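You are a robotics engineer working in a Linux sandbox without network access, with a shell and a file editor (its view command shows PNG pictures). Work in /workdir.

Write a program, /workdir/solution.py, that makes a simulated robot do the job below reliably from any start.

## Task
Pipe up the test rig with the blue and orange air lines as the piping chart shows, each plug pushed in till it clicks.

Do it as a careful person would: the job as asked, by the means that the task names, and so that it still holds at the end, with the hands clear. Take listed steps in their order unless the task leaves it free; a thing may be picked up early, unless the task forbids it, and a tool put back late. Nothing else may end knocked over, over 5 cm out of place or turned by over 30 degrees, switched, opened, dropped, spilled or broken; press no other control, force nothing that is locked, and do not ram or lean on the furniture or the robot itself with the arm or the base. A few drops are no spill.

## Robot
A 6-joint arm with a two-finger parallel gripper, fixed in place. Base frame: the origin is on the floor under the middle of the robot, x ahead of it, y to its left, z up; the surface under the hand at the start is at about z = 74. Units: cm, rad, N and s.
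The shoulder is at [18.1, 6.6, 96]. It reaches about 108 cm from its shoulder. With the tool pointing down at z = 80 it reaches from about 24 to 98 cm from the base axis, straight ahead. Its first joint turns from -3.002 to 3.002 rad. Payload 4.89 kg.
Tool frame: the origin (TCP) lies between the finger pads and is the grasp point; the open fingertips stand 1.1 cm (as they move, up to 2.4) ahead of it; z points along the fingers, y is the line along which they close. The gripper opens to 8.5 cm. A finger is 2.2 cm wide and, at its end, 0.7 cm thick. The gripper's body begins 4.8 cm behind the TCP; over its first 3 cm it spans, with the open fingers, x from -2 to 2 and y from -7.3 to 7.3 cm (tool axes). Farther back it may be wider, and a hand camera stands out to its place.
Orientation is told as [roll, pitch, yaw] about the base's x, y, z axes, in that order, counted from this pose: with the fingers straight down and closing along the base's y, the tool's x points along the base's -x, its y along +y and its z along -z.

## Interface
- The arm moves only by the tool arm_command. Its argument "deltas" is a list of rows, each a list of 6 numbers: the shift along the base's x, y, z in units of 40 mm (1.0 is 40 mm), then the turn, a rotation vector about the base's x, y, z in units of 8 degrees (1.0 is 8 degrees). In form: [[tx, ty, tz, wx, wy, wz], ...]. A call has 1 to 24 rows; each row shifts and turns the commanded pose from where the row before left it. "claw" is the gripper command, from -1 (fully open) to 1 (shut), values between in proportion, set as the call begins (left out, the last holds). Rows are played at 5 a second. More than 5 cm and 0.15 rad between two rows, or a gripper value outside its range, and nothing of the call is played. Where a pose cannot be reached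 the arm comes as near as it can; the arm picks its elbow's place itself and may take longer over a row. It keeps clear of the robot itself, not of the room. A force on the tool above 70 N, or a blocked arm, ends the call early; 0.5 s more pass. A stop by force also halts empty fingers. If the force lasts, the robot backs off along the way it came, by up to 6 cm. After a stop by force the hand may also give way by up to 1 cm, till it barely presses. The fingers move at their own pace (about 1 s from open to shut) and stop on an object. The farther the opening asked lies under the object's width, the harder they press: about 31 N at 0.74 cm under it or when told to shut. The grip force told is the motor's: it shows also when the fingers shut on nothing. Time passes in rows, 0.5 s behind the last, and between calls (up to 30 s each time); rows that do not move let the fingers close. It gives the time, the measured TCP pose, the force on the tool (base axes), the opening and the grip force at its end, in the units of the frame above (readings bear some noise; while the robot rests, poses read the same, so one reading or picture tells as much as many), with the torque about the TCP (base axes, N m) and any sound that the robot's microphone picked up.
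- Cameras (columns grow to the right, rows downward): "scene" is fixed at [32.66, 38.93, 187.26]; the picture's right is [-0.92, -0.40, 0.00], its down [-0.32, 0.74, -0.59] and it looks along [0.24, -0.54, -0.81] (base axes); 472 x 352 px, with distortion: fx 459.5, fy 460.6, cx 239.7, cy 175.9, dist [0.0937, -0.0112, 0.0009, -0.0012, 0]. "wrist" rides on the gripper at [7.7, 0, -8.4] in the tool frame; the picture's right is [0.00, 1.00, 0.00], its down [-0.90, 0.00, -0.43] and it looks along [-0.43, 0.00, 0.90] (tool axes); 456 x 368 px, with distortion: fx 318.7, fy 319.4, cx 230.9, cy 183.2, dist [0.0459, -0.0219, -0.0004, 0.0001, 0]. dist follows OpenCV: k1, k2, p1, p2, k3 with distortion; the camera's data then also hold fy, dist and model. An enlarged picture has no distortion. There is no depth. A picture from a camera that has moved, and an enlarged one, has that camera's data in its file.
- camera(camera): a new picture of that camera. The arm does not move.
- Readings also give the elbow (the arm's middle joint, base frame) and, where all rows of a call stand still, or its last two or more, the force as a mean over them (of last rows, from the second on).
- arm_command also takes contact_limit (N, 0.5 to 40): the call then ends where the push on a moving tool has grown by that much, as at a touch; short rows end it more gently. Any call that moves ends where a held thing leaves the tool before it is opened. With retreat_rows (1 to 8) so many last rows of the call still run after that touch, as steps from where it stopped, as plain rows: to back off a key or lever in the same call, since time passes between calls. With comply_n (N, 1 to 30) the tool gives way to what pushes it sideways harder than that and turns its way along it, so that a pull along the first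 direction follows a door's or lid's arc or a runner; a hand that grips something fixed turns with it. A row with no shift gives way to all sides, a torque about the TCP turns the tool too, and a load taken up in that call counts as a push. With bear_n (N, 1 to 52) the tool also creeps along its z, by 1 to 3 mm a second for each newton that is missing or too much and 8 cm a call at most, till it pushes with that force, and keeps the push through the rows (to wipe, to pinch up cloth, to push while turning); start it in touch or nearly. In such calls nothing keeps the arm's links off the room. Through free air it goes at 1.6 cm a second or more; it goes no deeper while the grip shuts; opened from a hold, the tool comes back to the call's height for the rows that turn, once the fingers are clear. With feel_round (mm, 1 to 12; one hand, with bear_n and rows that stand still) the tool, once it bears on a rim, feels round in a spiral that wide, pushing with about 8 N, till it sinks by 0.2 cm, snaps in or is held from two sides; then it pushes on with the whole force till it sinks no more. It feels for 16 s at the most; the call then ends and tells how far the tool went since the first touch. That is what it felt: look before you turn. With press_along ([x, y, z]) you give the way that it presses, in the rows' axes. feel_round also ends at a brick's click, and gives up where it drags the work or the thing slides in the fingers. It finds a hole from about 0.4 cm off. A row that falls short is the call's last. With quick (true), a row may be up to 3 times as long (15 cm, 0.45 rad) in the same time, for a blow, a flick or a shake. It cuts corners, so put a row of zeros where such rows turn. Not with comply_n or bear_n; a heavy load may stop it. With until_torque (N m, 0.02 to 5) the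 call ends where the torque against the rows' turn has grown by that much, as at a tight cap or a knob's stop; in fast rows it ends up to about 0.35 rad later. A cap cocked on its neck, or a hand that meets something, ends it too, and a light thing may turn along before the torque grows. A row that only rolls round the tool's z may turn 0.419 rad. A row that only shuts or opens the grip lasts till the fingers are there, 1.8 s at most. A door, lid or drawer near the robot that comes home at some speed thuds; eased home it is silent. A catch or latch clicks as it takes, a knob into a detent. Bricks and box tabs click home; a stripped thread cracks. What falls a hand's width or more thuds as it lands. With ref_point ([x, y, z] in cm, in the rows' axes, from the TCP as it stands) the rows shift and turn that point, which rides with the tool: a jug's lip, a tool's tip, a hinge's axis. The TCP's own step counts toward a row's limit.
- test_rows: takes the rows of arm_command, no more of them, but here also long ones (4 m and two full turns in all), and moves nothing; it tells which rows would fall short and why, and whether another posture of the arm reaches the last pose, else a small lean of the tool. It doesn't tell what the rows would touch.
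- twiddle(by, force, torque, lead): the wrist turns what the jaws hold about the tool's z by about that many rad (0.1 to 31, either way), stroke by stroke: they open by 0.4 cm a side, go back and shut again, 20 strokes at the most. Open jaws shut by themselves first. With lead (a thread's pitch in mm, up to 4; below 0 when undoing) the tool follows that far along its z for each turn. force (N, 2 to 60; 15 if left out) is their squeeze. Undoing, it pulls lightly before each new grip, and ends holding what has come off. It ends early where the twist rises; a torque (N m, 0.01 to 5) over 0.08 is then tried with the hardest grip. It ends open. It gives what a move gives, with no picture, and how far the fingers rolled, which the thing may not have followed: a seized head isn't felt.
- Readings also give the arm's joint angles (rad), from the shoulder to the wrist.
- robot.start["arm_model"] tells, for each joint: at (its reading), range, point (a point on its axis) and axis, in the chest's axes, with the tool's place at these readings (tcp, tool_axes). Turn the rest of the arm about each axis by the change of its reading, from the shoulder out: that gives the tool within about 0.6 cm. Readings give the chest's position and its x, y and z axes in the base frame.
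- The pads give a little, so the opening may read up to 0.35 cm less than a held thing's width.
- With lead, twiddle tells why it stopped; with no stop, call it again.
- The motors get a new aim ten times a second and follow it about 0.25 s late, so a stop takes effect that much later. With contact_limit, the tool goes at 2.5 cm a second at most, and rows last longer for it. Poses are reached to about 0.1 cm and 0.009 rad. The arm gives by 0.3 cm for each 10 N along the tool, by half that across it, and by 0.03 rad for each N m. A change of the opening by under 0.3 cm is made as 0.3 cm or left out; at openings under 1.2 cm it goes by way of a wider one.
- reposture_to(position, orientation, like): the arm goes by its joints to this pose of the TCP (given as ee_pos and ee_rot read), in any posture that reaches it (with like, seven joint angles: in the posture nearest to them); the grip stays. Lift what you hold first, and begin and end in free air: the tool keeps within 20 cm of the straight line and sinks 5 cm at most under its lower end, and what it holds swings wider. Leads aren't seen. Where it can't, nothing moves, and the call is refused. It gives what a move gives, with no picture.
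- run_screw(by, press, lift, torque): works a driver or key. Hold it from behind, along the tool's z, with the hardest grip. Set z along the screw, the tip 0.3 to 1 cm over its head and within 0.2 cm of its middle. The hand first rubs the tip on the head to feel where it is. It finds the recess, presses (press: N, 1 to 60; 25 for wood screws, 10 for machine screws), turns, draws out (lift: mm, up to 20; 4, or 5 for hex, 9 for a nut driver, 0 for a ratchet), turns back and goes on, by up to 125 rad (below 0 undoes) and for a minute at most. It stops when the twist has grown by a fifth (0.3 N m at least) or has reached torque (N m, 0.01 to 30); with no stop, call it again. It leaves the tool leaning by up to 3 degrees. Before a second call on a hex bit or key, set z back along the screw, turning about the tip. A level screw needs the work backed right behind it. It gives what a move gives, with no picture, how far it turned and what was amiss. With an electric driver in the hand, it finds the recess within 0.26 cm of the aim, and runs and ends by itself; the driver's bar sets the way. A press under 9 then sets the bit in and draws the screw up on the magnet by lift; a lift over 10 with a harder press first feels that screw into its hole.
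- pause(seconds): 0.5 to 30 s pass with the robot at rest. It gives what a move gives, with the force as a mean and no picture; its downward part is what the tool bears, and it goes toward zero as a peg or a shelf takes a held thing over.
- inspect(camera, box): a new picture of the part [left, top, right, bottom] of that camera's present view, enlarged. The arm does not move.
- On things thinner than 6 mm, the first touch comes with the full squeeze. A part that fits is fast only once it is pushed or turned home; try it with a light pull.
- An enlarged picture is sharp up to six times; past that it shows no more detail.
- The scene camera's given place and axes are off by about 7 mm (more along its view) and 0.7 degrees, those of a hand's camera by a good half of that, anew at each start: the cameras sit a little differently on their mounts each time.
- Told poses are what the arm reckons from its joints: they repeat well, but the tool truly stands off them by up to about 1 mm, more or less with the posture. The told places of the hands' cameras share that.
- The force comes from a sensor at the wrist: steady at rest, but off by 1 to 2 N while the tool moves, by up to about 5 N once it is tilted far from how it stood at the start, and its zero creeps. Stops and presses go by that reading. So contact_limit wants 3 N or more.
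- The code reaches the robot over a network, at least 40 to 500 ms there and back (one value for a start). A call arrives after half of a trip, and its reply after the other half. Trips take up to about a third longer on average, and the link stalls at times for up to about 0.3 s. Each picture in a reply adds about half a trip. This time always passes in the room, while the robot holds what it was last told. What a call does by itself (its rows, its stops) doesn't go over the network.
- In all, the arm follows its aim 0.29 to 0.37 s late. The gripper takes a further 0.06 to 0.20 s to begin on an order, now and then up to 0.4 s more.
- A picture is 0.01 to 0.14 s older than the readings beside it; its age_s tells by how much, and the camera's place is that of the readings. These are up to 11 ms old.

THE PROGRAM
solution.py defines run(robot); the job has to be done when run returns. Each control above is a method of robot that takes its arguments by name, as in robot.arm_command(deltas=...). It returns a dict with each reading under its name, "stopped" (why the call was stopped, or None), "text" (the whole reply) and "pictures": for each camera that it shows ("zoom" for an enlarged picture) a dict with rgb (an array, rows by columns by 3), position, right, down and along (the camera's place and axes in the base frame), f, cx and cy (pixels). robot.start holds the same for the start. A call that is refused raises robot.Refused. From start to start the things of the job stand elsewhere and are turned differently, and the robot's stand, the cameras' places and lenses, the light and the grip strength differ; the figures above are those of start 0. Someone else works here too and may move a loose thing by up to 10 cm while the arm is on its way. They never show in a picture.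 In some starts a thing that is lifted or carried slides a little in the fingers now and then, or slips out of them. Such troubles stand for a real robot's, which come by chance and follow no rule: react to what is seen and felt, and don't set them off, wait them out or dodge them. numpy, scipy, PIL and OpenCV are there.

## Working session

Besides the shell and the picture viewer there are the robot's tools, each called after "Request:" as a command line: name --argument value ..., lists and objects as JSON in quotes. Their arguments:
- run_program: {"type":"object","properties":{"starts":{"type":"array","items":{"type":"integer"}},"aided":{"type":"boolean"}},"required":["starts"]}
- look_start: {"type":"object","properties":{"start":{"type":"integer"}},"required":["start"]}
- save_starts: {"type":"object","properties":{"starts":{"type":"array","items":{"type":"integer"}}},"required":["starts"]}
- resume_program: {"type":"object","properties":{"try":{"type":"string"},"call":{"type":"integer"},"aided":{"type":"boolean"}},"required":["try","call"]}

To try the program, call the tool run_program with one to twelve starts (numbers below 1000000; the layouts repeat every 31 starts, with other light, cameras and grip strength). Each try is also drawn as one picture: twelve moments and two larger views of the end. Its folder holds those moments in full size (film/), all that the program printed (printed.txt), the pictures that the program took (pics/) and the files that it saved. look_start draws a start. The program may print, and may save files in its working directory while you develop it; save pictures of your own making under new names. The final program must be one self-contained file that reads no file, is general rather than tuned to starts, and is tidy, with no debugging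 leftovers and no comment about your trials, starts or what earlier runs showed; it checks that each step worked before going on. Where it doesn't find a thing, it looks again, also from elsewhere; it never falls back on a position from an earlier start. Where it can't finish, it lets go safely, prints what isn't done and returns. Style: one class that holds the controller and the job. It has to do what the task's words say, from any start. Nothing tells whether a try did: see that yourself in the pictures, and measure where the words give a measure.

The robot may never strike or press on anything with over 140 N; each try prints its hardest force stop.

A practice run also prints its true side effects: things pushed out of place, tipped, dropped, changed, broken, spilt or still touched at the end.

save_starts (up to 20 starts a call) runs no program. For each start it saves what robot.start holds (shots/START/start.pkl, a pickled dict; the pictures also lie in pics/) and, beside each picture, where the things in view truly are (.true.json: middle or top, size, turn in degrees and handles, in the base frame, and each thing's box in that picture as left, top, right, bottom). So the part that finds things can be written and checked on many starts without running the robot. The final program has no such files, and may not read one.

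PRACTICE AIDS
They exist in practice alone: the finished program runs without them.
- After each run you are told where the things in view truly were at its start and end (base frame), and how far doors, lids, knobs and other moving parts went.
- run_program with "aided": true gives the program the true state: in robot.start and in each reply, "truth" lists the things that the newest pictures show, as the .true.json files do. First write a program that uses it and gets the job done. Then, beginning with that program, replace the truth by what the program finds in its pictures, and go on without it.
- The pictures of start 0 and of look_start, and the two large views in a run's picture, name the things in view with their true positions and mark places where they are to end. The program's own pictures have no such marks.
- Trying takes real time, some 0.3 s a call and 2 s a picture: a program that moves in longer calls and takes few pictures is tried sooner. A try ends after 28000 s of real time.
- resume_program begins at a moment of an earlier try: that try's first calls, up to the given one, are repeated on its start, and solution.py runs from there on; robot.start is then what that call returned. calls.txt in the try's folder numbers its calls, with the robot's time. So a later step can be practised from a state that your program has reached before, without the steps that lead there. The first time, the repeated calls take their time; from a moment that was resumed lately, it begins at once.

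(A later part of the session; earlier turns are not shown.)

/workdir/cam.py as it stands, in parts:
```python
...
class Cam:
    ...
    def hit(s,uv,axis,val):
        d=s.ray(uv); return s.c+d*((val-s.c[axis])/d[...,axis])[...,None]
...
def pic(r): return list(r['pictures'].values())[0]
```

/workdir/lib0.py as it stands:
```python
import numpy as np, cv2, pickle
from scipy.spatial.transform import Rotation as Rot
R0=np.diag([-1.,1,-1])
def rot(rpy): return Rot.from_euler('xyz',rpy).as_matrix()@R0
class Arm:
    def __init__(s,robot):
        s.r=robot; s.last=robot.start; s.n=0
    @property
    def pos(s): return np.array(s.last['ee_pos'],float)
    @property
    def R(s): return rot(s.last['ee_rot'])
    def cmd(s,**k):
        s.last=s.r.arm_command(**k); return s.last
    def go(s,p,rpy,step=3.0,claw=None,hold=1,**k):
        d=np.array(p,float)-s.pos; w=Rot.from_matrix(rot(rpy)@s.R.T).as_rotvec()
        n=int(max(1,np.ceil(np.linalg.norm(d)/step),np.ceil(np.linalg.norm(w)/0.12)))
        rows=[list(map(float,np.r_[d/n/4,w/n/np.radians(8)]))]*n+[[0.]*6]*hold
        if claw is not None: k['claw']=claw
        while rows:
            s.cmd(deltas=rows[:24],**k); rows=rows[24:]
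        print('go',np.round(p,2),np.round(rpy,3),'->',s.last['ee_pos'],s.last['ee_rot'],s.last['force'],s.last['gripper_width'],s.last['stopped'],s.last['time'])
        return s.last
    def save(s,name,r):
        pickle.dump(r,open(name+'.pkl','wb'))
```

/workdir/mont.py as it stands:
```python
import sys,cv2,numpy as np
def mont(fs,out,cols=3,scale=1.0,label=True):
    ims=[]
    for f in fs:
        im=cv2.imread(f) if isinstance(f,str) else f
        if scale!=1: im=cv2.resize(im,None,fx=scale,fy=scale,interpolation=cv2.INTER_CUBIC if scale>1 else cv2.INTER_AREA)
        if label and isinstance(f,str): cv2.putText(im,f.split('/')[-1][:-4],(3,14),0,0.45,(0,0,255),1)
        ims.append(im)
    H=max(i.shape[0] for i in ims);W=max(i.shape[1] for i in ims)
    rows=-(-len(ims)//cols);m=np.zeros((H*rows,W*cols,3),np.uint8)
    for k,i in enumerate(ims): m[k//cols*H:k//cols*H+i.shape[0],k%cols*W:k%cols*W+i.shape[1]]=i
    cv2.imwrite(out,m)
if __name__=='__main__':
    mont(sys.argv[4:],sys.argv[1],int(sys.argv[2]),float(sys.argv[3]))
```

View /workdir/v/a.png

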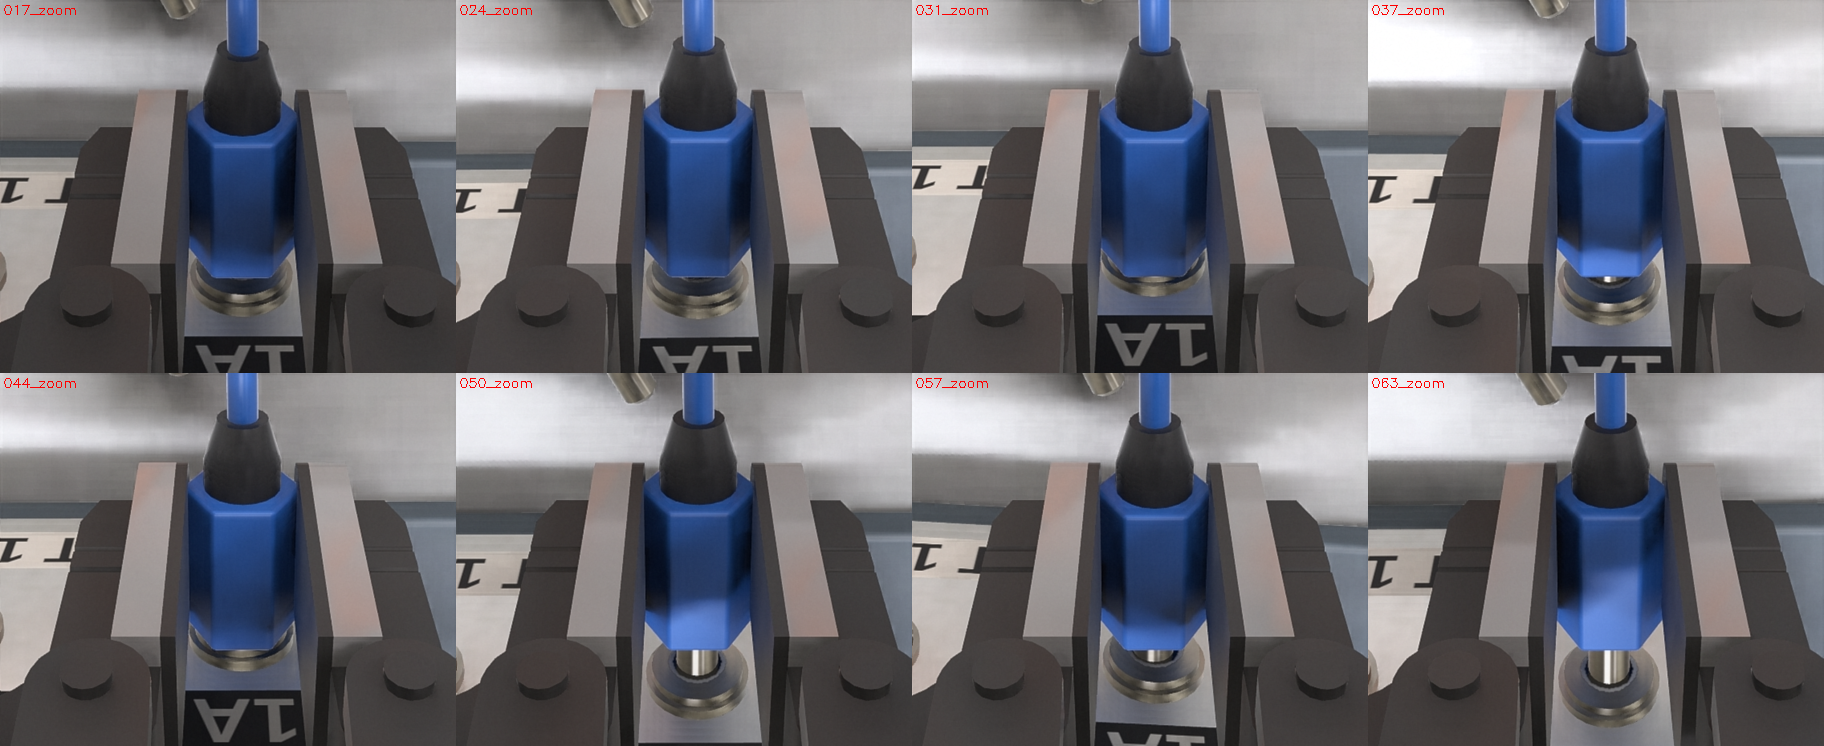

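```bash
cd /workdir; cat > t1.py <<'EOF'
from cam import *
import pickle,json
for i in range(31):
    d=pickle.load(open(f'shots/{i}/start.pkl','rb'))
    t=json.load(open(f'shots/{i}/pics/000_scene.true.json'))
    P=np.array([x['centre'] for x in t['things'] if 'plug' in x['name']])
    out=[]
    for n in ('scene','wrist'):
        c=Cam(d['pictures'][n]);f=c.rgb.astype(float)
        m=(f[...,0]-f[...,2]>0.45*f[...,0])&(f[...,0]>110)&(f[...,1]<0.8*f[...,0])
        uv=np.argwhere(m)[:,::-1]
        if len(uv)<5: out.append(None);continue
        p=c.hit(uv,2,74.4);p=p[np.hypot(p[:,0],p[:,1])<100]
        out.append((len(p),np.round(np.median(p,0)[:2]-P.mean(0)[:2])))
    print(i,np.round(P.mean(0)[:2]),out)
EOF
python3 t1.py
```

```text
0 [ 65. -29.] [(527, array([ 0., 14.])), (2313, array([-10.,   5.]))]
1 [ 63. -28.] [(903, array([-1., 36.])), (2552, array([-4., -0.]))]
2 [ 71. -25.] [(268, array([1., 3.])), (689, array([-14.,  -8.]))]
3 [ 78. -20.] [(679, array([-2.,  9.])), (2131, array([-10.,   2.]))]
4 [ 65. -30.] [(1577, array([ 5., 46.])), (2836, array([-11.,  -1.]))]
5 [ 72. -24.] [(695, array([-4., 15.])), (3252, array([-6., -0.]))]
6 [ 65. -37.] [(333, array([2., 0.])), (214, array([-14.,  -6.]))]
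7 [ 75. -22.] [(521, array([-4.,  6.])), (3133, array([-11.,   6.]))]
8 [ 64. -13.] [(1042, array([ 5., 43.])), (1557, array([ -7., -16.]))]
9 [ 76. -28.] [(716, array([-12.,   3.])), (1821, array([-20., -10.]))]
10 [ 63. -32.] [(1757, array([ 7., 41.])), (523, array([-3., -0.]))]
11 [ 77. -19.] [(642, array([-3., 14.])), (1953, array([-5., 13.]))]
12 [ 71. -23.] [(368, array([ 3., 15.])), (335, array([-15., -22.]))]
13 [ 79. -14.] [(437, array([ 6., 14.])), (96, array([  5., -21.]))]
14 [ 77. -18.] [(1016, array([ 1., 15.])), (457, array([-12., -10.]))]
15 [ 82. -14.] [(621, array([ -6., -19.])), (641, array([-7.,  5.]))]
16 [ 64. -22.] [(769, array([ 5., 41.])), (4809, array([-10.,  -3.]))]
17 [ 74. -20.] [(1067, array([-8.,  5.])), (880, array([-15.,   4.]))]
18 [ 62. -28.] [(330, array([ 0., 13.])), (3987, array([-7.,  6.]))]
19 [ 71. -23.] [(844, array([-7., 13.])), (3384, array([-11.,   4.]))]
20 [ 79. -19.] [(950, array([ 1., 13.])), (573, array([ 7., 18.]))]
21 [ 69. -34.] [(405, array([-1.,  5.])), (2814, array([-9., -1.]))]
22 [ 68. -18.] [(494, array([-1., 11.])), (2246, array([-8., -4.]))]
23 [ 82. -13.] [(1322, array([-10.,  10.])), (2981, array([-13.,   1.]))]
24 [ 76. -16.] [(702, array([-4., 15.])), (3368, array([-12.,   1.]))]
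25 [ 74. -25.] [(251, array([ 1., 62.])), (1847, array([ 1., 18.]))]
26 [ 74. -29.] [(730, array([-11.,   3.])), (1169, array([-15.,  -7.]))]
27 [ 74. -17.] [(199, array([-3., -2.])), (4336, array([-2., 25.]))]
28 [ 69. -23.] [(886, array([ 2., 34.])), (2861, array([-12.,  11.]))]
29 [ 73. -14.] [(848, array([-2., 11.])), (824, array([-16., -15.]))]
30 [ 67. -31.] [(181, array([-2., 10.])), (2716, array([-11.,   6.]))]
```

```bash
cd /workdir; (cat lib0.py; cat cam.py) > solution.py; cat >> solution.py <<'EOF'
def orange(c):
    f=c.rgb.astype(float)
    m=(f[...,0]-f[...,2]>0.45*f[...,0])&(f[...,0]>110)&(f[...,1]<0.8*f[...,0])
    p=c.hit(np.argwhere(m)[:,::-1],2,74.4);p=p[np.hypot(p[:,0],p[:,1])<95]
    return np.median(p,0)
def run(robot):
    a=Arm(robot); out=[]
    def shot(box=None,cam='wrist'):
        r=robot.camera(camera=cam) if box is None else robot.inspect(camera=cam,box=box)
        out.append((a.last,r)); return Cam(pic(r))
    def campose(c,rpy): return np.array(c)-rot(rpy)@[7.7,0,-8.4]
    m=orange(Cam(robot.start['pictures']['wrist']))
    rpy=[0,0.0,0]
    a.go(campose([m[0]-12,np.clip(m[1],-45,-5),130],rpy),rpy,step=4,hold=2)
    m=orange(shot())
    a.go(campose([m[0]-14,m[1],130],rpy),rpy,step=4,hold=2)
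    shot(); shot([0,30,228,216]); shot([228,30,456,216])
    rpy=[0,-0.7,0]
    a.go(campose([m[0]-28,m[1],106],rpy),rpy,step=4,hold=2)
    shot(); shot([114,120,342,306])
    a.save('survey',out)
EOF
```

```text
(no output)
```

Request:
run_program --starts '[0,1,2,3,4,5,6,7,8,9,10,11]' --aided true

```text
start 0: the program ran to its end; ended at 9 s after 9 calls; force stops 0; side effects: none; picture: runs/011_start0/film.png
truly, at the start (base frame, cm): blue air line middle [52.9, -33.0, 74.3]; blue line plug middle [65.8, -34.0, 74.7], turned -107.0 degrees; blue line plug middle [64.1, -39.3, 74.7], turned -107.0 degrees; orange air line middle [50.2, -24.0, 74.3]; orange line plug middle [63.1, -23.2, 74.7], turned -99.0 degrees; orange line plug middle [62.2, -28.7, 74.7], turned -99.0 degrees; blue air line middle [54.4, -1.8, 74.3]; blue line plug middle [67.2, -2.9, 74.7], turned -107.0 degrees; blue line plug middle [65.5, -8.2, 74.7], turned -107.0 degrees; orange air line middle [56.7, -18.2, 74.3]; orange line plug middle [67.4, -13.9, 74.7], turned -62.0 degrees; orange line plug middle [70.0, -18.8, 74.7], turned -62.0 degrees; blue air line middle [51.6, -52.0, 74.4]; blue line plug middle [63.5, -57.1, 74.7], turned -123.0 degrees; blue line plug middle [60.1, -61.4, 74.7], turned -128.0 degrees; orange air line middle [56.7, -55.8, 74.4]
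truly, at the end (base frame, cm): blue air line middle [52.9, -33.0, 74.3]; blue line plug middle [65.8, -34.0, 74.7], turned -107.0 degrees; blue line plug middle [64.1, -39.3, 74.7], turned -107.0 degrees; orange air line middle [50.2, -24.0, 74.3]; orange line plug middle [63.1, -23.2, 74.7], turned -99.0 degrees; orange line plug middle [62.2, -28.7, 74.7], turned -99.0 degrees; blue air line middle [54.4, -1.8, 74.3]; blue line plug middle [67.2, -2.9, 74.7], turned -107.0 degrees; blue line plug middle [65.5, -8.2, 74.7], turned -107.0 degrees; orange air line middle [56.7, -18.2, 74.3]; orange line plug middle [67.4, -13.9, 74.7], turned -62.0 degrees; orange line plug middle [70.0, -18.8, 74.7], turned -62.0 degrees; blue air line middle [51.6, -52.0, 74.4]; blue line plug middle [63.5, -57.1, 74.7], turned -123.0 degrees; blue line plug middle [60.1, -61.4, 74.7], turned -128.0 degrees; orange air line middle [56.7, -55.8, 74.4]
go [ 50.45 -23.27 121.6 ] [0. 0. 0.] -> [50.41, -23.28, 121.55] [0.0, 0.002, 0.002] [-1.0, 0.3, -0.9] 8.52 None 2.4
go [ 48.87 -25.68 121.6 ] [0. 0. 0.] -> [48.91, -25.65, 121.67] [0.0, 0.002, 0.0] [-0.2, 0.1, 0.1] 8.52 None 4.4
go [ 38.47 -25.68 104.54] [ 0.  -0.7  0. ] -> [38.52, -25.72, 104.56] [0.0, -0.705, -0.003] [-0.3, 1.2, 1.8] 8.52 None 7.8

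start 1: the program ran to its end; ended at 6 s after 9 calls; force stops 0; side effects: none; picture: runs/011_start1/film.png
truly, at the start (base frame, cm): blue air line middle [56.5, -42.0, 74.3]; blue line plug middle [66.0, -33.6, 74.7], turned -63.0 degrees; blue line plug middle [69.1, -38.3, 74.7], turned -60.0 degrees; orange air line middle [51.4, -29.0, 74.3]; orange line plug middle [62.2, -22.0, 74.7], turned -70.0 degrees; orange line plug middle [64.2, -27.2, 74.7], turned -70.0 degrees; blue air line middle [47.6, 3.4, 74.4]; blue line plug middle [60.0, -0.5, 74.7], turned -120.0 degrees; blue line plug middle [57.0, -5.4, 74.7], turned -120.0 degrees; orange air line middle [56.3, -7.0, 74.3]; orange line plug middle [68.7, -10.5, 74.7], turned -118.0 degrees; orange line plug middle [66.0, -15.4, 74.7], turned -118.0 degrees; blue air line middle [48.4, -57.7, 74.3]; blue line plug middle [60.9, -58.8, 74.7], turned -107.0 degrees; blue line plug middle [60.0, -64.3, 74.7], turned -109.0 degrees; orange air line middle [59.6, -60.6, 75.0]
truly, at the end (base frame, cm): blue air line middle [56.5, -42.0, 74.3]; blue line plug middle [66.0, -33.6, 74.7], turned -63.0 degrees; blue line plug middle [69.1, -38.3, 74.7], turned -60.0 degrees; orange air line middle [51.4, -29.0, 74.3]; orange line plug middle [62.2, -22.0, 74.7], turned -70.0 degrees; orange line plug middle [64.2, -27.2, 74.7], turned -70.0 degrees; blue air line middle [47.6, 3.4, 74.4]; blue line plug middle [60.0, -0.5, 74.7], turned -120.0 degrees; blue line plug middle [57.0, -5.4, 74.7], turned -120.0 degrees; orange air line middle [56.3, -7.0, 74.3]; orange line plug middle [68.7, -10.5, 74.7], turned -118.0 degrees; orange line plug middle [66.0, -15.4, 74.7], turned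 -118.0 degrees; blue air line middle [48.4, -57.7, 74.3]; blue line plug middle [60.9, -58.8, 74.7], turned -107.0 degrees; blue line plug middle [60.0, -64.3, 74.7], turned -109.0 degrees; orange air line middle [59.6, -60.6, 75.0]
go [ 54.9  -27.93 121.6 ] [0. 0. 0.] -> [54.93, -27.9, 121.58] [0.0, 0.0, 0.0] [-0.3, 0.4, -1.0] 8.52 None 2.1
go [ 53.49 -28.55 121.6 ] [0. 0. 0.] -> [53.42, -28.55, 121.58] [0.0, 0.0, 0.0] [0.6, 0.8, 0.4] 8.52 None 3.5
go [ 43.09 -28.55 104.54] [ 0.  -0.7  0. ] -> [43.12, -28.62, 104.59] [-0.002, -0.7, 0.003] [-0.2, 1.0, 1.3] 8.52 None 6.1

start 2: the program ran to its end; ended at 7 s after 9 calls; force stops 0; side effects: none; picture: runs/011_start2/film.png
truly, at the start (base frame, cm): blue air line middle [57.4, -29.4, 74.4]; blue line plug middle [69.9, -31.1, 74.7], turned -112.0 degrees; blue line plug middle [68.2, -37.0, 74.7], turned -116.0 degrees; orange air line middle [61.2, -27.9, 74.4]; orange line plug middle [71.7, -20.4, 74.7], turned -71.0 degrees; orange line plug middle [73.8, -25.7, 74.7], turned -63.0 degrees; blue air line middle [56.0, 0.0, 74.3]; blue line plug middle [68.3, 3.7, 74.7], turned -83.0 degrees; blue line plug middle [68.7, -1.9, 74.7], turned -89.0 degrees; orange air line middle [55.6, -9.3, 74.3]; orange line plug middle [68.4, -8.4, 74.7], turned -98.0 degrees; orange line plug middle [67.6, -13.9, 74.7], turned -102.0 degrees; blue air line middle [62.8, -56.2, 74.4]; blue line plug middle [75.8, -56.1, 74.7], turned -95.0 degrees; blue line plug middle [74.6, -61.3, 74.7], turned -102.0 degrees; orange air line middle [61.7, -50.7, 74.4]
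truly, at the end (base frame, cm): blue air line middle [57.4, -29.4, 74.4]; blue line plug middle [69.9, -31.1, 74.7], turned -112.0 degrees; blue line plug middle [68.2, -37.0, 74.7], turned -116.0 degrees; orange air line middle [61.2, -27.9, 74.4]; orange line plug middle [71.7, -20.4, 74.7], turned -71.0 degrees; orange line plug middle [73.8, -25.7, 74.7], turned -63.0 degrees; blue air line middle [56.0, 0.0, 74.3]; blue line plug middle [68.3, 3.7, 74.7], turned -83.0 degrees; blue line plug middle [68.7, -1.9, 74.7], turned -89.0 degrees; orange air line middle [55.6, -9.3, 74.3]; orange line plug middle [68.4, -8.4, 74.7], turned -98.0 degrees; orange line plug middle [67.6, -13.9, 74.7], turned -102.0 degrees; blue air line middle [62.8, -56.2, 74.4]; blue line plug middle [75.8, -56.1, 74.7], turned -95.0 degrees; blue line plug middle [74.6, -61.3, 74.7], turned -102.0 degrees; orange air line middle [61.7, -50.7, 74.4]
go [ 52.52 -33.06 121.6 ] [0. 0. 0.] -> [52.56, -33.03, 121.51] [0.001, 0.0, -0.004] [0.3, 0.7, 1.2] 8.53 None 2.5
go [ 54.67 -25.01 121.6 ] [0. 0. 0.] -> [54.64, -25.01, 121.64] [0.001, 0.0, 0.003] [-0.1, -0.3, 1.1] 8.53 None 4.2
go [ 44.27 -25.01 104.54] [ 0.  -0.7  0. ] -> [44.27, -25.04, 104.61] [-0.01, -0.696, 0.003] [1.1, -1.8, 0.6] 8.53 None 6.9

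start 3: the program ran to its end; ended at 7 s after 9 calls; force stops 0; side effects: none; picture: runs/011_start3/film.png
truly, at the start (base frame, cm): blue air line middle [66.2, -21.9, 74.4]; blue line plug middle [78.5, -23.7, 74.7], turned -111.0 degrees; blue line plug middle [77.4, -29.1, 74.7], turned -110.0 degrees; orange air line middle [66.5, -14.2, 74.4]; orange line plug middle [79.4, -12.3, 74.7], turned -94.0 degrees; orange line plug middle [78.6, -17.7, 74.7], turned -94.0 degrees; blue air line middle [62.2, 1.0, 74.3]; blue line plug middle [75.0, 0.7, 74.7], turned -104.0 degrees; blue line plug middle [73.7, -4.8, 74.7], turned -103.0 degrees; orange air line middle [72.3, -5.8, 74.3]; orange line plug middle [84.2, -0.8, 74.7], turned -80.0 degrees; orange line plug middle [85.2, -6.3, 74.7], turned -80.0 degrees; blue air line middle [61.8, -44.9, 74.3]; blue line plug middle [74.1, -48.8, 74.7], turned -120.0 degrees; blue line plug middle [71.3, -53.7, 74.7], turned -120.0 degrees; orange air line middle [64.2, -34.6, 74.3]
truly, at the end (base frame, cm): blue air line middle [66.2, -21.9, 74.4]; blue line plug middle [78.5, -23.7, 74.7], turned -111.0 degrees; blue line plug middle [77.4, -29.1, 74.7], turned -110.0 degrees; orange air line middle [66.5, -14.2, 74.4]; orange line plug middle [79.4, -12.3, 74.7], turned -94.0 degrees; orange line plug middle [78.6, -17.7, 74.7], turned -94.0 degrees; blue air line middle [62.2, 1.0, 74.3]; blue line plug middle [75.0, 0.7, 74.7], turned -104.0 degrees; blue line plug middle [73.7, -4.8, 74.7], turned -103.0 degrees; orange air line middle [72.3, -5.8, 74.3]; orange line plug middle [84.2, -0.8, 74.7], turned -80.0 degrees; orange line plug middle [85.2, -6.3, 74.7], turned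 -80.0 degrees; blue air line middle [61.8, -44.9, 74.3]; blue line plug middle [74.1, -48.8, 74.7], turned -120.0 degrees; blue line plug middle [71.3, -53.7, 74.7], turned -120.0 degrees; orange air line middle [64.2, -34.6, 74.3]
go [ 62.91 -17.54 121.6 ] [0. 0. 0.] -> [62.87, -17.56, 121.54] [0.0, 0.0, -0.002] [-0.2, -0.3, -0.1] 8.51 None 2.4
go [ 61.94 -17.81 121.6 ] [0. 0. 0.] -> [61.96, -17.79, 121.62] [0.0, 0.0, 0.0] [0.5, 0.4, -0.3] 8.51 None 4.0
go [ 51.54 -17.81 104.54] [ 0.  -0.7  0. ] -> [51.54, -17.78, 104.6] [-0.004, -0.702, 0.004] [-1.0, 0.7, -0.3] 8.51 None 7.0

start 4: the program ran to its end; ended at 6 s after 9 calls; force stops 0; side effects: none; picture: runs/011_start4/film.png
truly, at the start (base frame, cm): blue air line middle [51.4, -42.0, 74.4]; blue line plug middle [61.2, -33.4, 74.7], turned -61.0 degrees; blue line plug middle [63.7, -38.5, 74.7], turned -62.0 degrees; orange air line middle [56.9, -26.0, 74.3]; orange line plug middle [69.8, -26.3, 74.7], turned -104.0 degrees; orange line plug middle [68.5, -31.8, 74.7], turned -104.0 degrees; blue air line middle [42.7, -8.8, 74.2]; blue line plug middle [55.5, -8.8, 74.7], turned -103.0 degrees; blue line plug middle [54.4, -14.3, 74.7], turned -102.0 degrees; orange air line middle [57.6, -8.4, 74.3]; orange line plug middle [70.2, -5.5, 74.7], turned -89.0 degrees; orange line plug middle [70.2, -11.1, 74.7], turned -89.0 degrees; blue air line middle [58.5, -69.1, 74.3]; blue line plug middle [70.0, -63.4, 74.7], turned -76.0 degrees; blue line plug middle [71.4, -68.8, 74.7], turned -76.0 degrees; orange air line middle [46.0, -44.8, 74.3]
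truly, at the end (base frame, cm): blue air line middle [51.4, -42.0, 74.4]; blue line plug middle [61.2, -33.4, 74.7], turned -61.0 degrees; blue line plug middle [63.7, -38.5, 74.7], turned -62.0 degrees; orange air line middle [56.9, -26.0, 74.3]; orange line plug middle [69.8, -26.3, 74.7], turned -104.0 degrees; orange line plug middle [68.5, -31.8, 74.7], turned -104.0 degrees; blue air line middle [42.7, -8.8, 74.2]; blue line plug middle [55.5, -8.8, 74.7], turned -103.0 degrees; blue line plug middle [54.4, -14.3, 74.7], turned -102.0 degrees; orange air line middle [57.6, -8.4, 74.3]; orange line plug middle [70.2, -5.5, 74.7], turned -89.0 degrees; orange line plug middle [70.2, -11.1, 74.7], turned -89.0 degrees; blue air line middle [58.5, -69.1, 74.3]; blue line plug middle [70.0, -63.4, 74.7], turned -76.0 degrees; blue line plug middle [71.4, -68.8, 74.7], turned -76.0 degrees; orange air line middle [46.0, -44.8, 74.3]
go [ 50.19 -31.66 121.6 ] [0. 0. 0.] -> [50.12, -31.62, 121.59] [0.0, 0.0, 0.0] [0.0, -1.0, -0.2] 8.53 None 1.9
go [ 48.38 -31.91 121.6 ] [0. 0. 0.] -> [48.44, -31.93, 121.57] [0.0, 0.0, 0.0] [0.1, 0.5, -0.1] 8.53 None 3.4
go [ 37.98 -31.91 104.54] [ 0.  -0.7  0. ] -> [38.04, -31.94, 104.6] [-0.002, -0.698, 0.004] [-1.4, 0.0, -0.4] 8.53 None 6.0

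start 5: the program ran to its end; ended at 7 s after 9 calls; force stops 0; side effects: none; picture: runs/011_start5/film.png
truly, at the start (base frame, cm): blue air line middle [60.5, -35.3, 74.3]; blue line plug middle [72.7, -31.1, 74.7], turned -83.0 degrees; blue line plug middle [73.3, -36.6, 74.7], turned -83.0 degrees; orange air line middle [61.1, -22.8, 74.3]; orange line plug middle [73.6, -19.7, 74.7], turned -89.0 degrees; orange line plug middle [73.7, -25.3, 74.7], turned -89.0 degrees; blue air line middle [53.8, -2.5, 74.3]; blue line plug middle [66.3, 1.4, 74.7], turned -86.0 degrees; blue line plug middle [66.4, -4.3, 74.7], turned -86.0 degrees; orange air line middle [60.9, -4.2, 74.3]; orange line plug middle [73.9, -3.7, 74.7], turned -101.0 degrees; orange line plug middle [72.7, -9.1, 74.7], turned -100.0 degrees; blue air line middle [59.2, -57.7, 74.3]; blue line plug middle [71.0, -52.4, 74.7], turned -78.0 degrees; blue line plug middle [72.1, -57.9, 74.7], turned -78.0 degrees; orange air line middle [66.6, -40.6, 74.3]
truly, at the end (base frame, cm): blue air line middle [60.5, -35.3, 74.3]; blue line plug middle [72.7, -31.1, 74.7], turned -83.0 degrees; blue line plug middle [73.3, -36.6, 74.7], turned -83.0 degrees; orange air line middle [61.1, -22.8, 74.3]; orange line plug middle [73.6, -19.7, 74.7], turned -89.0 degrees; orange line plug middle [73.7, -25.3, 74.7], turned -89.0 degrees; blue air line middle [53.8, -2.5, 74.3]; blue line plug middle [66.3, 1.4, 74.7], turned -86.0 degrees; blue line plug middle [66.4, -4.3, 74.7], turned -86.0 degrees; orange air line middle [60.9, -4.2, 74.3]; orange line plug middle [73.9, -3.7, 74.7], turned -101.0 degrees; orange line plug middle [72.7, -9.1, 74.7], turned -100.0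 degrees; blue air line middle [59.2, -57.7, 74.3]; blue line plug middle [71.0, -52.4, 74.7], turned -78.0 degrees; blue line plug middle [72.1, -57.9, 74.7], turned -78.0 degrees; orange air line middle [66.6, -40.6, 74.3]
go [ 61.72 -24.36 121.6 ] [0. 0. 0.] -> [61.7, -24.34, 121.59] [0.0, 0.0, -0.002] [-0.1, -0.1, -0.1] 8.51 None 2.1
go [ 57.54 -19.55 121.6 ] [0. 0. 0.] -> [57.51, -19.56, 121.6] [0.0, 0.0, 0.0] [-0.3, -0.9, 0.1] 8.51 None 3.9
go [ 47.14 -19.55 104.54] [ 0.  -0.7  0. ] -> [47.16, -19.57, 104.56] [-0.005, -0.701, 0.005] [-0.5, -0.8, 2.3] 8.51 None 6.8

start 6: the program ran to its end; ended at 10 s after 9 calls; force stops 0; side effects: none; picture: runs/011_start6/film.png
truly, at the start (base frame, cm): blue air line middle [47.5, -43.8, 74.3]; blue line plug middle [59.1, -38.1, 74.7], turned -76.0 degrees; blue line plug middle [60.4, -43.6, 74.7], turned -76.0 degrees; orange air line middle [56.9, -40.3, 74.6]; orange line plug middle [69.9, -40.9, 74.7], turned -115.0 degrees; orange line plug middle [67.5, -46.0, 74.7], turned -115.0 degrees; blue air line middle [55.1, -6.8, 74.3]; blue line plug middle [67.9, -6.1, 74.7], turned -99.0 degrees; blue line plug middle [67.0, -11.6, 74.7], turned -99.0 degrees; orange air line middle [56.4, -31.1, 74.3]; orange line plug middle [66.6, -23.3, 74.7], turned -65.0 degrees; orange line plug middle [69.0, -28.3, 74.7], turned -65.0 degrees; blue air line middle [48.4, -66.9, 74.3]; blue line plug middle [60.6, -62.6, 74.7], turned -83.0 degrees; blue line plug middle [61.2, -68.2, 74.7], turned -83.0 degrees; orange air line middle [55.5, -51.8, 74.3]
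truly, at the end (base frame, cm): blue air line middle [47.5, -43.8, 74.3]; blue line plug middle [59.1, -38.1, 74.7], turned -76.0 degrees; blue line plug middle [60.4, -43.6, 74.7], turned -76.0 degrees; orange air line middle [56.9, -40.3, 74.6]; orange line plug middle [69.9, -40.9, 74.7], turned -115.0 degrees; orange line plug middle [67.5, -46.0, 74.7], turned -115.0 degrees; blue air line middle [55.1, -6.8, 74.3]; blue line plug middle [67.9, -6.1, 74.7], turned -99.0 degrees; blue line plug middle [67.0, -11.6, 74.7], turned -99.0 degrees; orange air line middle [56.4, -31.1, 74.3]; orange line plug middle [66.6, -23.3, 74.7], turned -65.0 degrees; orange line plug middle [69.0, -28.3, 74.7], turned -65.0 degrees; blue air line middle [48.4, -66.9, 74.3]; blue line plug middle [60.6, -62.6, 74.7], turned -83.0 degrees; blue line plug middle [61.2, -68.2, 74.7], turned -83.0 degrees; orange air line middle [55.5, -51.8, 74.3]
go [ 46.84 -42.41 121.6 ] [0. 0. 0.] -> [46.88, -42.39, 121.54] [-0.002, 0.0, 0.0] [-0.6, 0.1, 0.0] 8.53 None 3.1
go [ 51.09 -42.14 121.6 ] [0. 0. 0.] -> [51.12, -42.14, 121.62] [-0.002, 0.0, 0.0] [-0.9, -0.1, -0.4] 8.53 None 5.2
go [ 40.69 -42.14 104.54] [ 0.  -0.7  0. ] -> [40.66, -42.14, 104.53] [0.007, -0.698, -0.004] [0.0, -2.6, 2.1] 8.53 None 8.8

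start 7: the program ran to its end; ended at 11 s after 9 calls; force stops 0; side effects: none; picture: runs/011_start7/film.png
truly, at the start (base frame, cm): blue air line middle [67.4, -25.8, 74.3]; blue line plug middle [80.1, -29.5, 74.7], turned -119.0 degrees; blue line plug middle [76.8, -34.1, 74.7], turned -112.0 degrees; orange air line middle [64.5, -22.4, 74.5]; orange line plug middle [75.6, -16.7, 74.7], turned -82.0 degrees; orange line plug middle [77.7, -22.0, 74.7], turned -75.0 degrees; blue air line middle [65.9, 3.0, 74.3]; blue line plug middle [78.4, 6.0, 74.7], turned -89.0 degrees; blue line plug middle [78.5, 0.4, 74.7], turned -89.0 degrees; orange air line middle [57.5, -11.3, 74.3]; orange line plug middle [69.8, -7.3, 74.7], turned -85.0 degrees; orange line plug middle [70.3, -12.9, 74.7], turned -85.0 degrees; blue air line middle [56.4, -53.7, 74.3]; blue line plug middle [68.9, -50.8, 74.7], turned -89.0 degrees; blue line plug middle [69.0, -56.4, 74.7], turned -89.0 degrees; orange air line middle [66.6, -48.6, 74.3]
truly, at the end (base frame, cm): blue air line middle [67.4, -25.8, 74.3]; blue line plug middle [80.1, -29.5, 74.7], turned -119.0 degrees; blue line plug middle [76.8, -34.1, 74.7], turned -112.0 degrees; orange air line middle [64.5, -22.4, 74.5]; orange line plug middle [75.6, -16.7, 74.7], turned -82.0 degrees; orange line plug middle [77.7, -22.0, 74.7], turned -75.0 degrees; blue air line middle [65.9, 3.0, 74.3]; blue line plug middle [78.4, 6.0, 74.7], turned -89.0 degrees; blue line plug middle [78.5, 0.4, 74.7], turned -89.0 degrees; orange air line middle [57.5, -11.3, 74.3]; orange line plug middle [69.8, -7.3, 74.7], turned -85.0 degrees; orange line plug middle [70.3, -12.9, 74.7], turned -85.0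 degrees; blue air line middle [56.4, -53.7, 74.3]; blue line plug middle [68.9, -50.8, 74.7], turned -89.0 degrees; blue line plug middle [69.0, -56.4, 74.7], turned -89.0 degrees; orange air line middle [66.6, -48.6, 74.3]
go [ 59.15 -16.76 121.6 ] [0. 0. 0.] -> [59.13, -16.78, 121.64] [0.0, 0.0, 0.0] [0.5, 0.4, -0.4] 8.51 None 2.3
go [ 58.31 -21.72 121.6 ] [0. 0. 0.] -> [58.41, -21.67, 121.52] [0.0, 0.0, 0.0] [-0.5, 0.8, -0.6] 8.51 None 4.9
go [ 47.91 -21.72 104.54] [ 0.  -0.7  0. ] -> [47.85, -21.68, 104.59] [-0.005, -0.7, 0.0] [-0.7, -2.2, -1.0] 8.51 None 9.6

start 8: the program ran to its end; ended at 8 s after 9 calls; force stops 0; side effects: none; picture: runs/011_start8/film.png
truly, at the start (base frame, cm): blue air line middle [48.5, -21.0, 74.3]; blue line plug middle [61.4, -19.8, 74.7], turned -97.0 degrees; blue line plug middle [60.6, -25.4, 74.7], turned -97.0 degrees; orange air line middle [52.3, -12.8, 74.3]; orange line plug middle [64.5, -8.8, 74.7], turned -85.0 degrees; orange line plug middle [65.0, -14.4, 74.7], turned -85.0 degrees; blue air line middle [51.1, 19.1, 74.3]; blue line plug middle [63.6, 16.1, 74.7], turned -116.0 degrees; blue line plug middle [61.2, 11.1, 74.7], turned -116.0 degrees; orange air line middle [57.8, 7.1, 74.3]; orange line plug middle [70.4, 4.3, 74.7], turned -115.0 degrees; orange line plug middle [68.0, -0.8, 74.7], turned -115.0 degrees; blue air line middle [48.3, -50.0, 74.3]; blue line plug middle [59.4, -43.3, 74.7], turned -71.0 degrees; blue line plug middle [61.2, -48.6, 74.7], turned -71.0 degrees; orange air line middle [53.9, -31.5, 74.3]
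truly, at the end (base frame, cm): blue air line middle [48.5, -21.0, 74.3]; blue line plug middle [61.4, -19.8, 74.7], turned -97.0 degrees; blue line plug middle [60.6, -25.4, 74.7], turned -97.0 degrees; orange air line middle [52.3, -12.8, 74.3]; orange line plug middle [64.5, -8.8, 74.7], turned -85.0 degrees; orange line plug middle [65.0, -14.4, 74.7], turned -85.0 degrees; blue air line middle [51.1, 19.1, 74.3]; blue line plug middle [63.6, 16.1, 74.7], turned -116.0 degrees; blue line plug middle [61.2, 11.1, 74.7], turned -116.0 degrees; orange air line middle [57.8, 7.1, 74.3]; orange line plug middle [70.4, 4.3, 74.7], turned -115.0 degrees; orange line plug middle [68.0, -0.8, 74.7], turned -115.0 degrees; blue air line middle [48.3, -50.0, 74.3]; blue line plug middle [59.4, -43.3, 74.7], turned -71.0 degrees; blue line plug middle [61.2, -48.6, 74.7], turned -71.0 degrees; orange air line middle [53.9, -31.5, 74.3]
go [ 51.79 -28.78 121.6 ] [0. 0. 0.] -> [51.72, -28.74, 121.62] [0.005, 0.0, 0.0] [-0.5, -0.3, 0.6] 8.52 None 2.5
go [ 51.37 -14.68 121.6 ] [0. 0. 0.] -> [51.4, -14.7, 121.56] [0.0, 0.0, -0.002] [-0.5, -0.8, 0.1] 8.52 None 4.7
go [ 40.97 -14.68 104.54] [ 0.  -0.7  0. ] -> [40.99, -14.74, 104.56] [-0.009, -0.702, 0.007] [0.5, -0.2, 0.2] 8.52 None 7.6

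start 9: the program ran to its end; ended at 10 s after 9 calls; force stops 0; side effects: none; picture: runs/011_start9/film.png
truly, at the start (base frame, cm): blue air line middle [68.1, -34.9, 74.3]; blue line plug middle [80.7, -32.4, 74.7], turned -92.0 degrees; blue line plug middle [80.6, -38.0, 74.7], turned -92.0 degrees; orange air line middle [60.7, -27.6, 74.3]; orange line plug middle [72.6, -22.6, 74.7], turned -80.0 degrees; orange line plug middle [73.6, -28.1, 74.7], turned -80.0 degrees; blue air line middle [66.4, -3.1, 74.3]; blue line plug middle [79.1, -0.8, 74.7], turned -92.0 degrees; blue line plug middle [78.9, -6.4, 74.7], turned -92.0 degrees; orange air line middle [64.2, -18.8, 74.3]; orange line plug middle [75.4, -12.5, 74.7], turned -73.0 degrees; orange line plug middle [77.0, -17.9, 74.7], turned -73.0 degrees; blue air line middle [56.4, -58.1, 74.3]; blue line plug middle [69.3, -57.0, 74.7], turned -98.0 degrees; blue line plug middle [68.5, -62.6, 74.7], turned -98.0 degrees; orange air line middle [51.0, -40.7, 74.0]
truly, at the end (base frame, cm): blue air line middle [68.1, -34.9, 74.3]; blue line plug middle [80.7, -32.4, 74.7], turned -92.0 degrees; blue line plug middle [80.6, -38.0, 74.7], turned -92.0 degrees; orange air line middle [60.7, -27.6, 74.3]; orange line plug middle [72.6, -22.6, 74.7], turned -80.0 degrees; orange line plug middle [73.6, -28.1, 74.7], turned -80.0 degrees; blue air line middle [66.4, -3.1, 74.3]; blue line plug middle [79.1, -0.8, 74.7], turned -92.0 degrees; blue line plug middle [78.9, -6.4, 74.7], turned -92.0 degrees; orange air line middle [64.2, -18.8, 74.3]; orange line plug middle [75.4, -12.5, 74.7], turned -73.0 degrees; orange line plug middle [77.0, -17.9, 74.7], turned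 -73.0 degrees; blue air line middle [56.4, -58.1, 74.3]; blue line plug middle [69.3, -57.0, 74.7], turned -98.0 degrees; blue line plug middle [68.5, -62.6, 74.7], turned -98.0 degrees; orange air line middle [51.0, -40.7, 74.0]
go [ 51.65 -37.42 121.6 ] [0. 0. 0.] -> [51.63, -37.42, 121.58] [0.0, 0.0, 0.0] [0.2, 0.5, 0.5] 8.53 None 2.2
go [ 52.42 -30.91 121.6 ] [0. 0. 0.] -> [52.4, -30.98, 121.61] [0.0, 0.0, 0.0] [0.5, -0.6, 0.6] 8.53 None 4.5
go [ 42.02 -30.91 104.54] [ 0.  -0.7  0. ] -> [42.08, -30.84, 104.51] [0.0, -0.7, -0.002] [-1.2, -0.1, 0.3] 8.53 None 8.6

start 10: the program ran to its end; ended at 8 s after 9 calls; force stops 0; side effects: none; picture: runs/011_start10/film.png
truly, at the start (base frame, cm): blue air line middle [53.4, -37.0, 74.3]; blue line plug middle [66.2, -38.1, 74.7], turned -108.0 degrees; blue line plug middle [64.5, -43.5, 74.7], turned -108.0 degrees; orange air line middle [55.6, -27.9, 74.3]; orange line plug middle [68.4, -27.8, 74.7], turned -102.0 degrees; orange line plug middle [67.3, -33.3, 74.7], turned -102.0 degrees; blue air line middle [55.0, -12.6, 74.3]; blue line plug middle [65.3, -4.8, 74.7], turned -65.0 degrees; blue line plug middle [67.6, -9.9, 74.7], turned -65.0 degrees; orange air line middle [49.4, -18.1, 74.4]; orange line plug middle [61.7, -14.8, 74.7], turned -85.0 degrees; orange line plug middle [62.2, -20.6, 74.7], turned -91.0 degrees; blue air line middle [41.9, -61.0, 74.3]; blue line plug middle [54.6, -61.7, 74.7], turned -105.0 degrees; blue line plug middle [53.4, -67.2, 74.7], turned -108.0 degrees; orange air line middle [49.1, -56.4, 74.3]
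truly, at the end (base frame, cm): blue air line middle [53.4, -37.0, 74.3]; blue line plug middle [66.2, -38.1, 74.7], turned -108.0 degrees; blue line plug middle [64.5, -43.5, 74.7], turned -108.0 degrees; orange air line middle [55.6, -27.9, 74.3]; orange line plug middle [68.4, -27.8, 74.7], turned -102.0 degrees; orange line plug middle [67.3, -33.3, 74.7], turned -102.0 degrees; blue air line middle [55.0, -12.6, 74.3]; blue line plug middle [65.3, -4.8, 74.7], turned -65.0 degrees; blue line plug middle [67.6, -9.9, 74.7], turned -65.0 degrees; orange air line middle [49.4, -18.1, 74.4]; orange line plug middle [61.7, -14.8, 74.7], turned -85.0 degrees; orange line plug middle [62.2, -20.6, 74.7], turned -91.0 degrees; orange air line middle [49.1, -56.4, 74.3]; orange line plug middle [60.8, -51.0, 74.7], turned -78.0 degrees; orange line plug middle [62.0, -56.5, 74.7], turned -78.0 degrees
go [ 55.39 -32.52 121.6 ] [0. 0. 0.] -> [55.42, -32.46, 121.64] [0.0, 0.0, 0.002] [-0.1, 0.0, 0.2] 8.51 None 2.9
go [ 54.62 -27.86 121.6 ] [0. 0. 0.] -> [54.63, -27.94, 121.62] [0.0, 0.0, -0.007] [0.1, -0.4, -0.1] 8.51 None 4.6
go [ 44.22 -27.86 104.54] [ 0.  -0.7  0. ] -> [44.25, -27.82, 104.56] [-0.009, -0.7, 0.011] [-1.0, 0.0, -2.9] 8.51 None 7.3

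start 11: the program ran to its end; ended at 10 s after 9 calls; force stops 0; side effects: none; picture: runs/011_start11/film.png
truly, at the start (base frame, cm): blue air line middle [62.7, -24.7, 74.3]; blue line plug middle [75.5, -24.0, 74.7], turned -99.0 degrees; blue line plug middle [74.6, -29.5, 74.7], turned -99.0 degrees; orange air line middle [72.0, -21.2, 74.3]; orange line plug middle [82.5, -20.2, 74.7], turned -69.0 degrees; orange line plug middle [84.5, -25.5, 74.7], turned -69.0 degrees; blue air line middle [66.1, 2.5, 74.5]; blue line plug middle [76.2, 9.8, 74.7], turned -70.0 degrees; blue line plug middle [79.5, 4.2, 74.7], turned -72.0 degrees; orange air line middle [64.7, 1.5, 74.3]; orange line plug middle [77.1, -1.2, 74.7], turned -119.0 degrees; orange line plug middle [75.0, -6.4, 74.7], turned -114.0 degrees; blue air line middle [58.0, -48.9, 74.2]; blue line plug middle [70.8, -47.2, 74.7], turned -95.0 degrees; blue line plug middle [70.3, -52.8, 74.7], turned -95.0 degrees; orange air line middle [65.3, -40.2, 74.3]
truly, at the end (base frame, cm): blue air line middle [62.7, -24.7, 74.3]; blue line plug middle [75.5, -24.0, 74.7], turned -99.0 degrees; blue line plug middle [74.6, -29.5, 74.7], turned -99.0 degrees; orange air line middle [72.0, -21.2, 74.3]; orange line plug middle [82.5, -20.2, 74.7], turned -69.0 degrees; orange line plug middle [84.5, -25.5, 74.7], turned -69.0 degrees; blue air line middle [66.1, 2.5, 74.5]; blue line plug middle [76.2, 9.8, 74.7], turned -70.0 degrees; blue line plug middle [79.5, 4.2, 74.7], turned -72.0 degrees; orange air line middle [64.7, 1.5, 74.3]; orange line plug middle [77.1, -1.2, 74.7], turned -119.0 degrees; orange line plug middle [75.0, -6.4, 74.7], turned -114.0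 degrees; blue air line middle [58.0, -48.9, 74.2]; blue line plug middle [70.8, -47.2, 74.7], turned -95.0 degrees; blue line plug middle [70.3, -52.8, 74.7], turned -95.0 degrees; orange air line middle [65.3, -40.2, 74.3]
go [ 66.68 -15.41 121.6 ] [0. 0. 0.] -> [66.64, -15.43, 121.58] [0.0, 0.0, 0.0] [0.0, 0.3, 0.0] 8.53 None 2.9
go [ 62.41 -20.98 121.6 ] [0. 0. 0.] -> [62.39, -20.96, 121.66] [0.0, 0.0, 0.0] [0.0, 0.1, -0.3] 8.53 None 5.1
go [ 52.01 -20.98 104.54] [ 0.  -0.7  0. ] -> [52.05, -20.95, 104.51] [-0.004, -0.702, 0.005] [-0.2, -0.1, 1.2] 8.53 None 8.9
```

```bash
cd /workdir; F=(); for i in 1 4 6 9; do G=($(ls runs/011_start$i/pics/*.png | grep -v 000_)); F+=(${G[1]} ${G[2]} ${G[4]} ${G[5]}); done; python3 mont.py v/a.png 4 1 ${F[@]}
```

```text
(no output)
```

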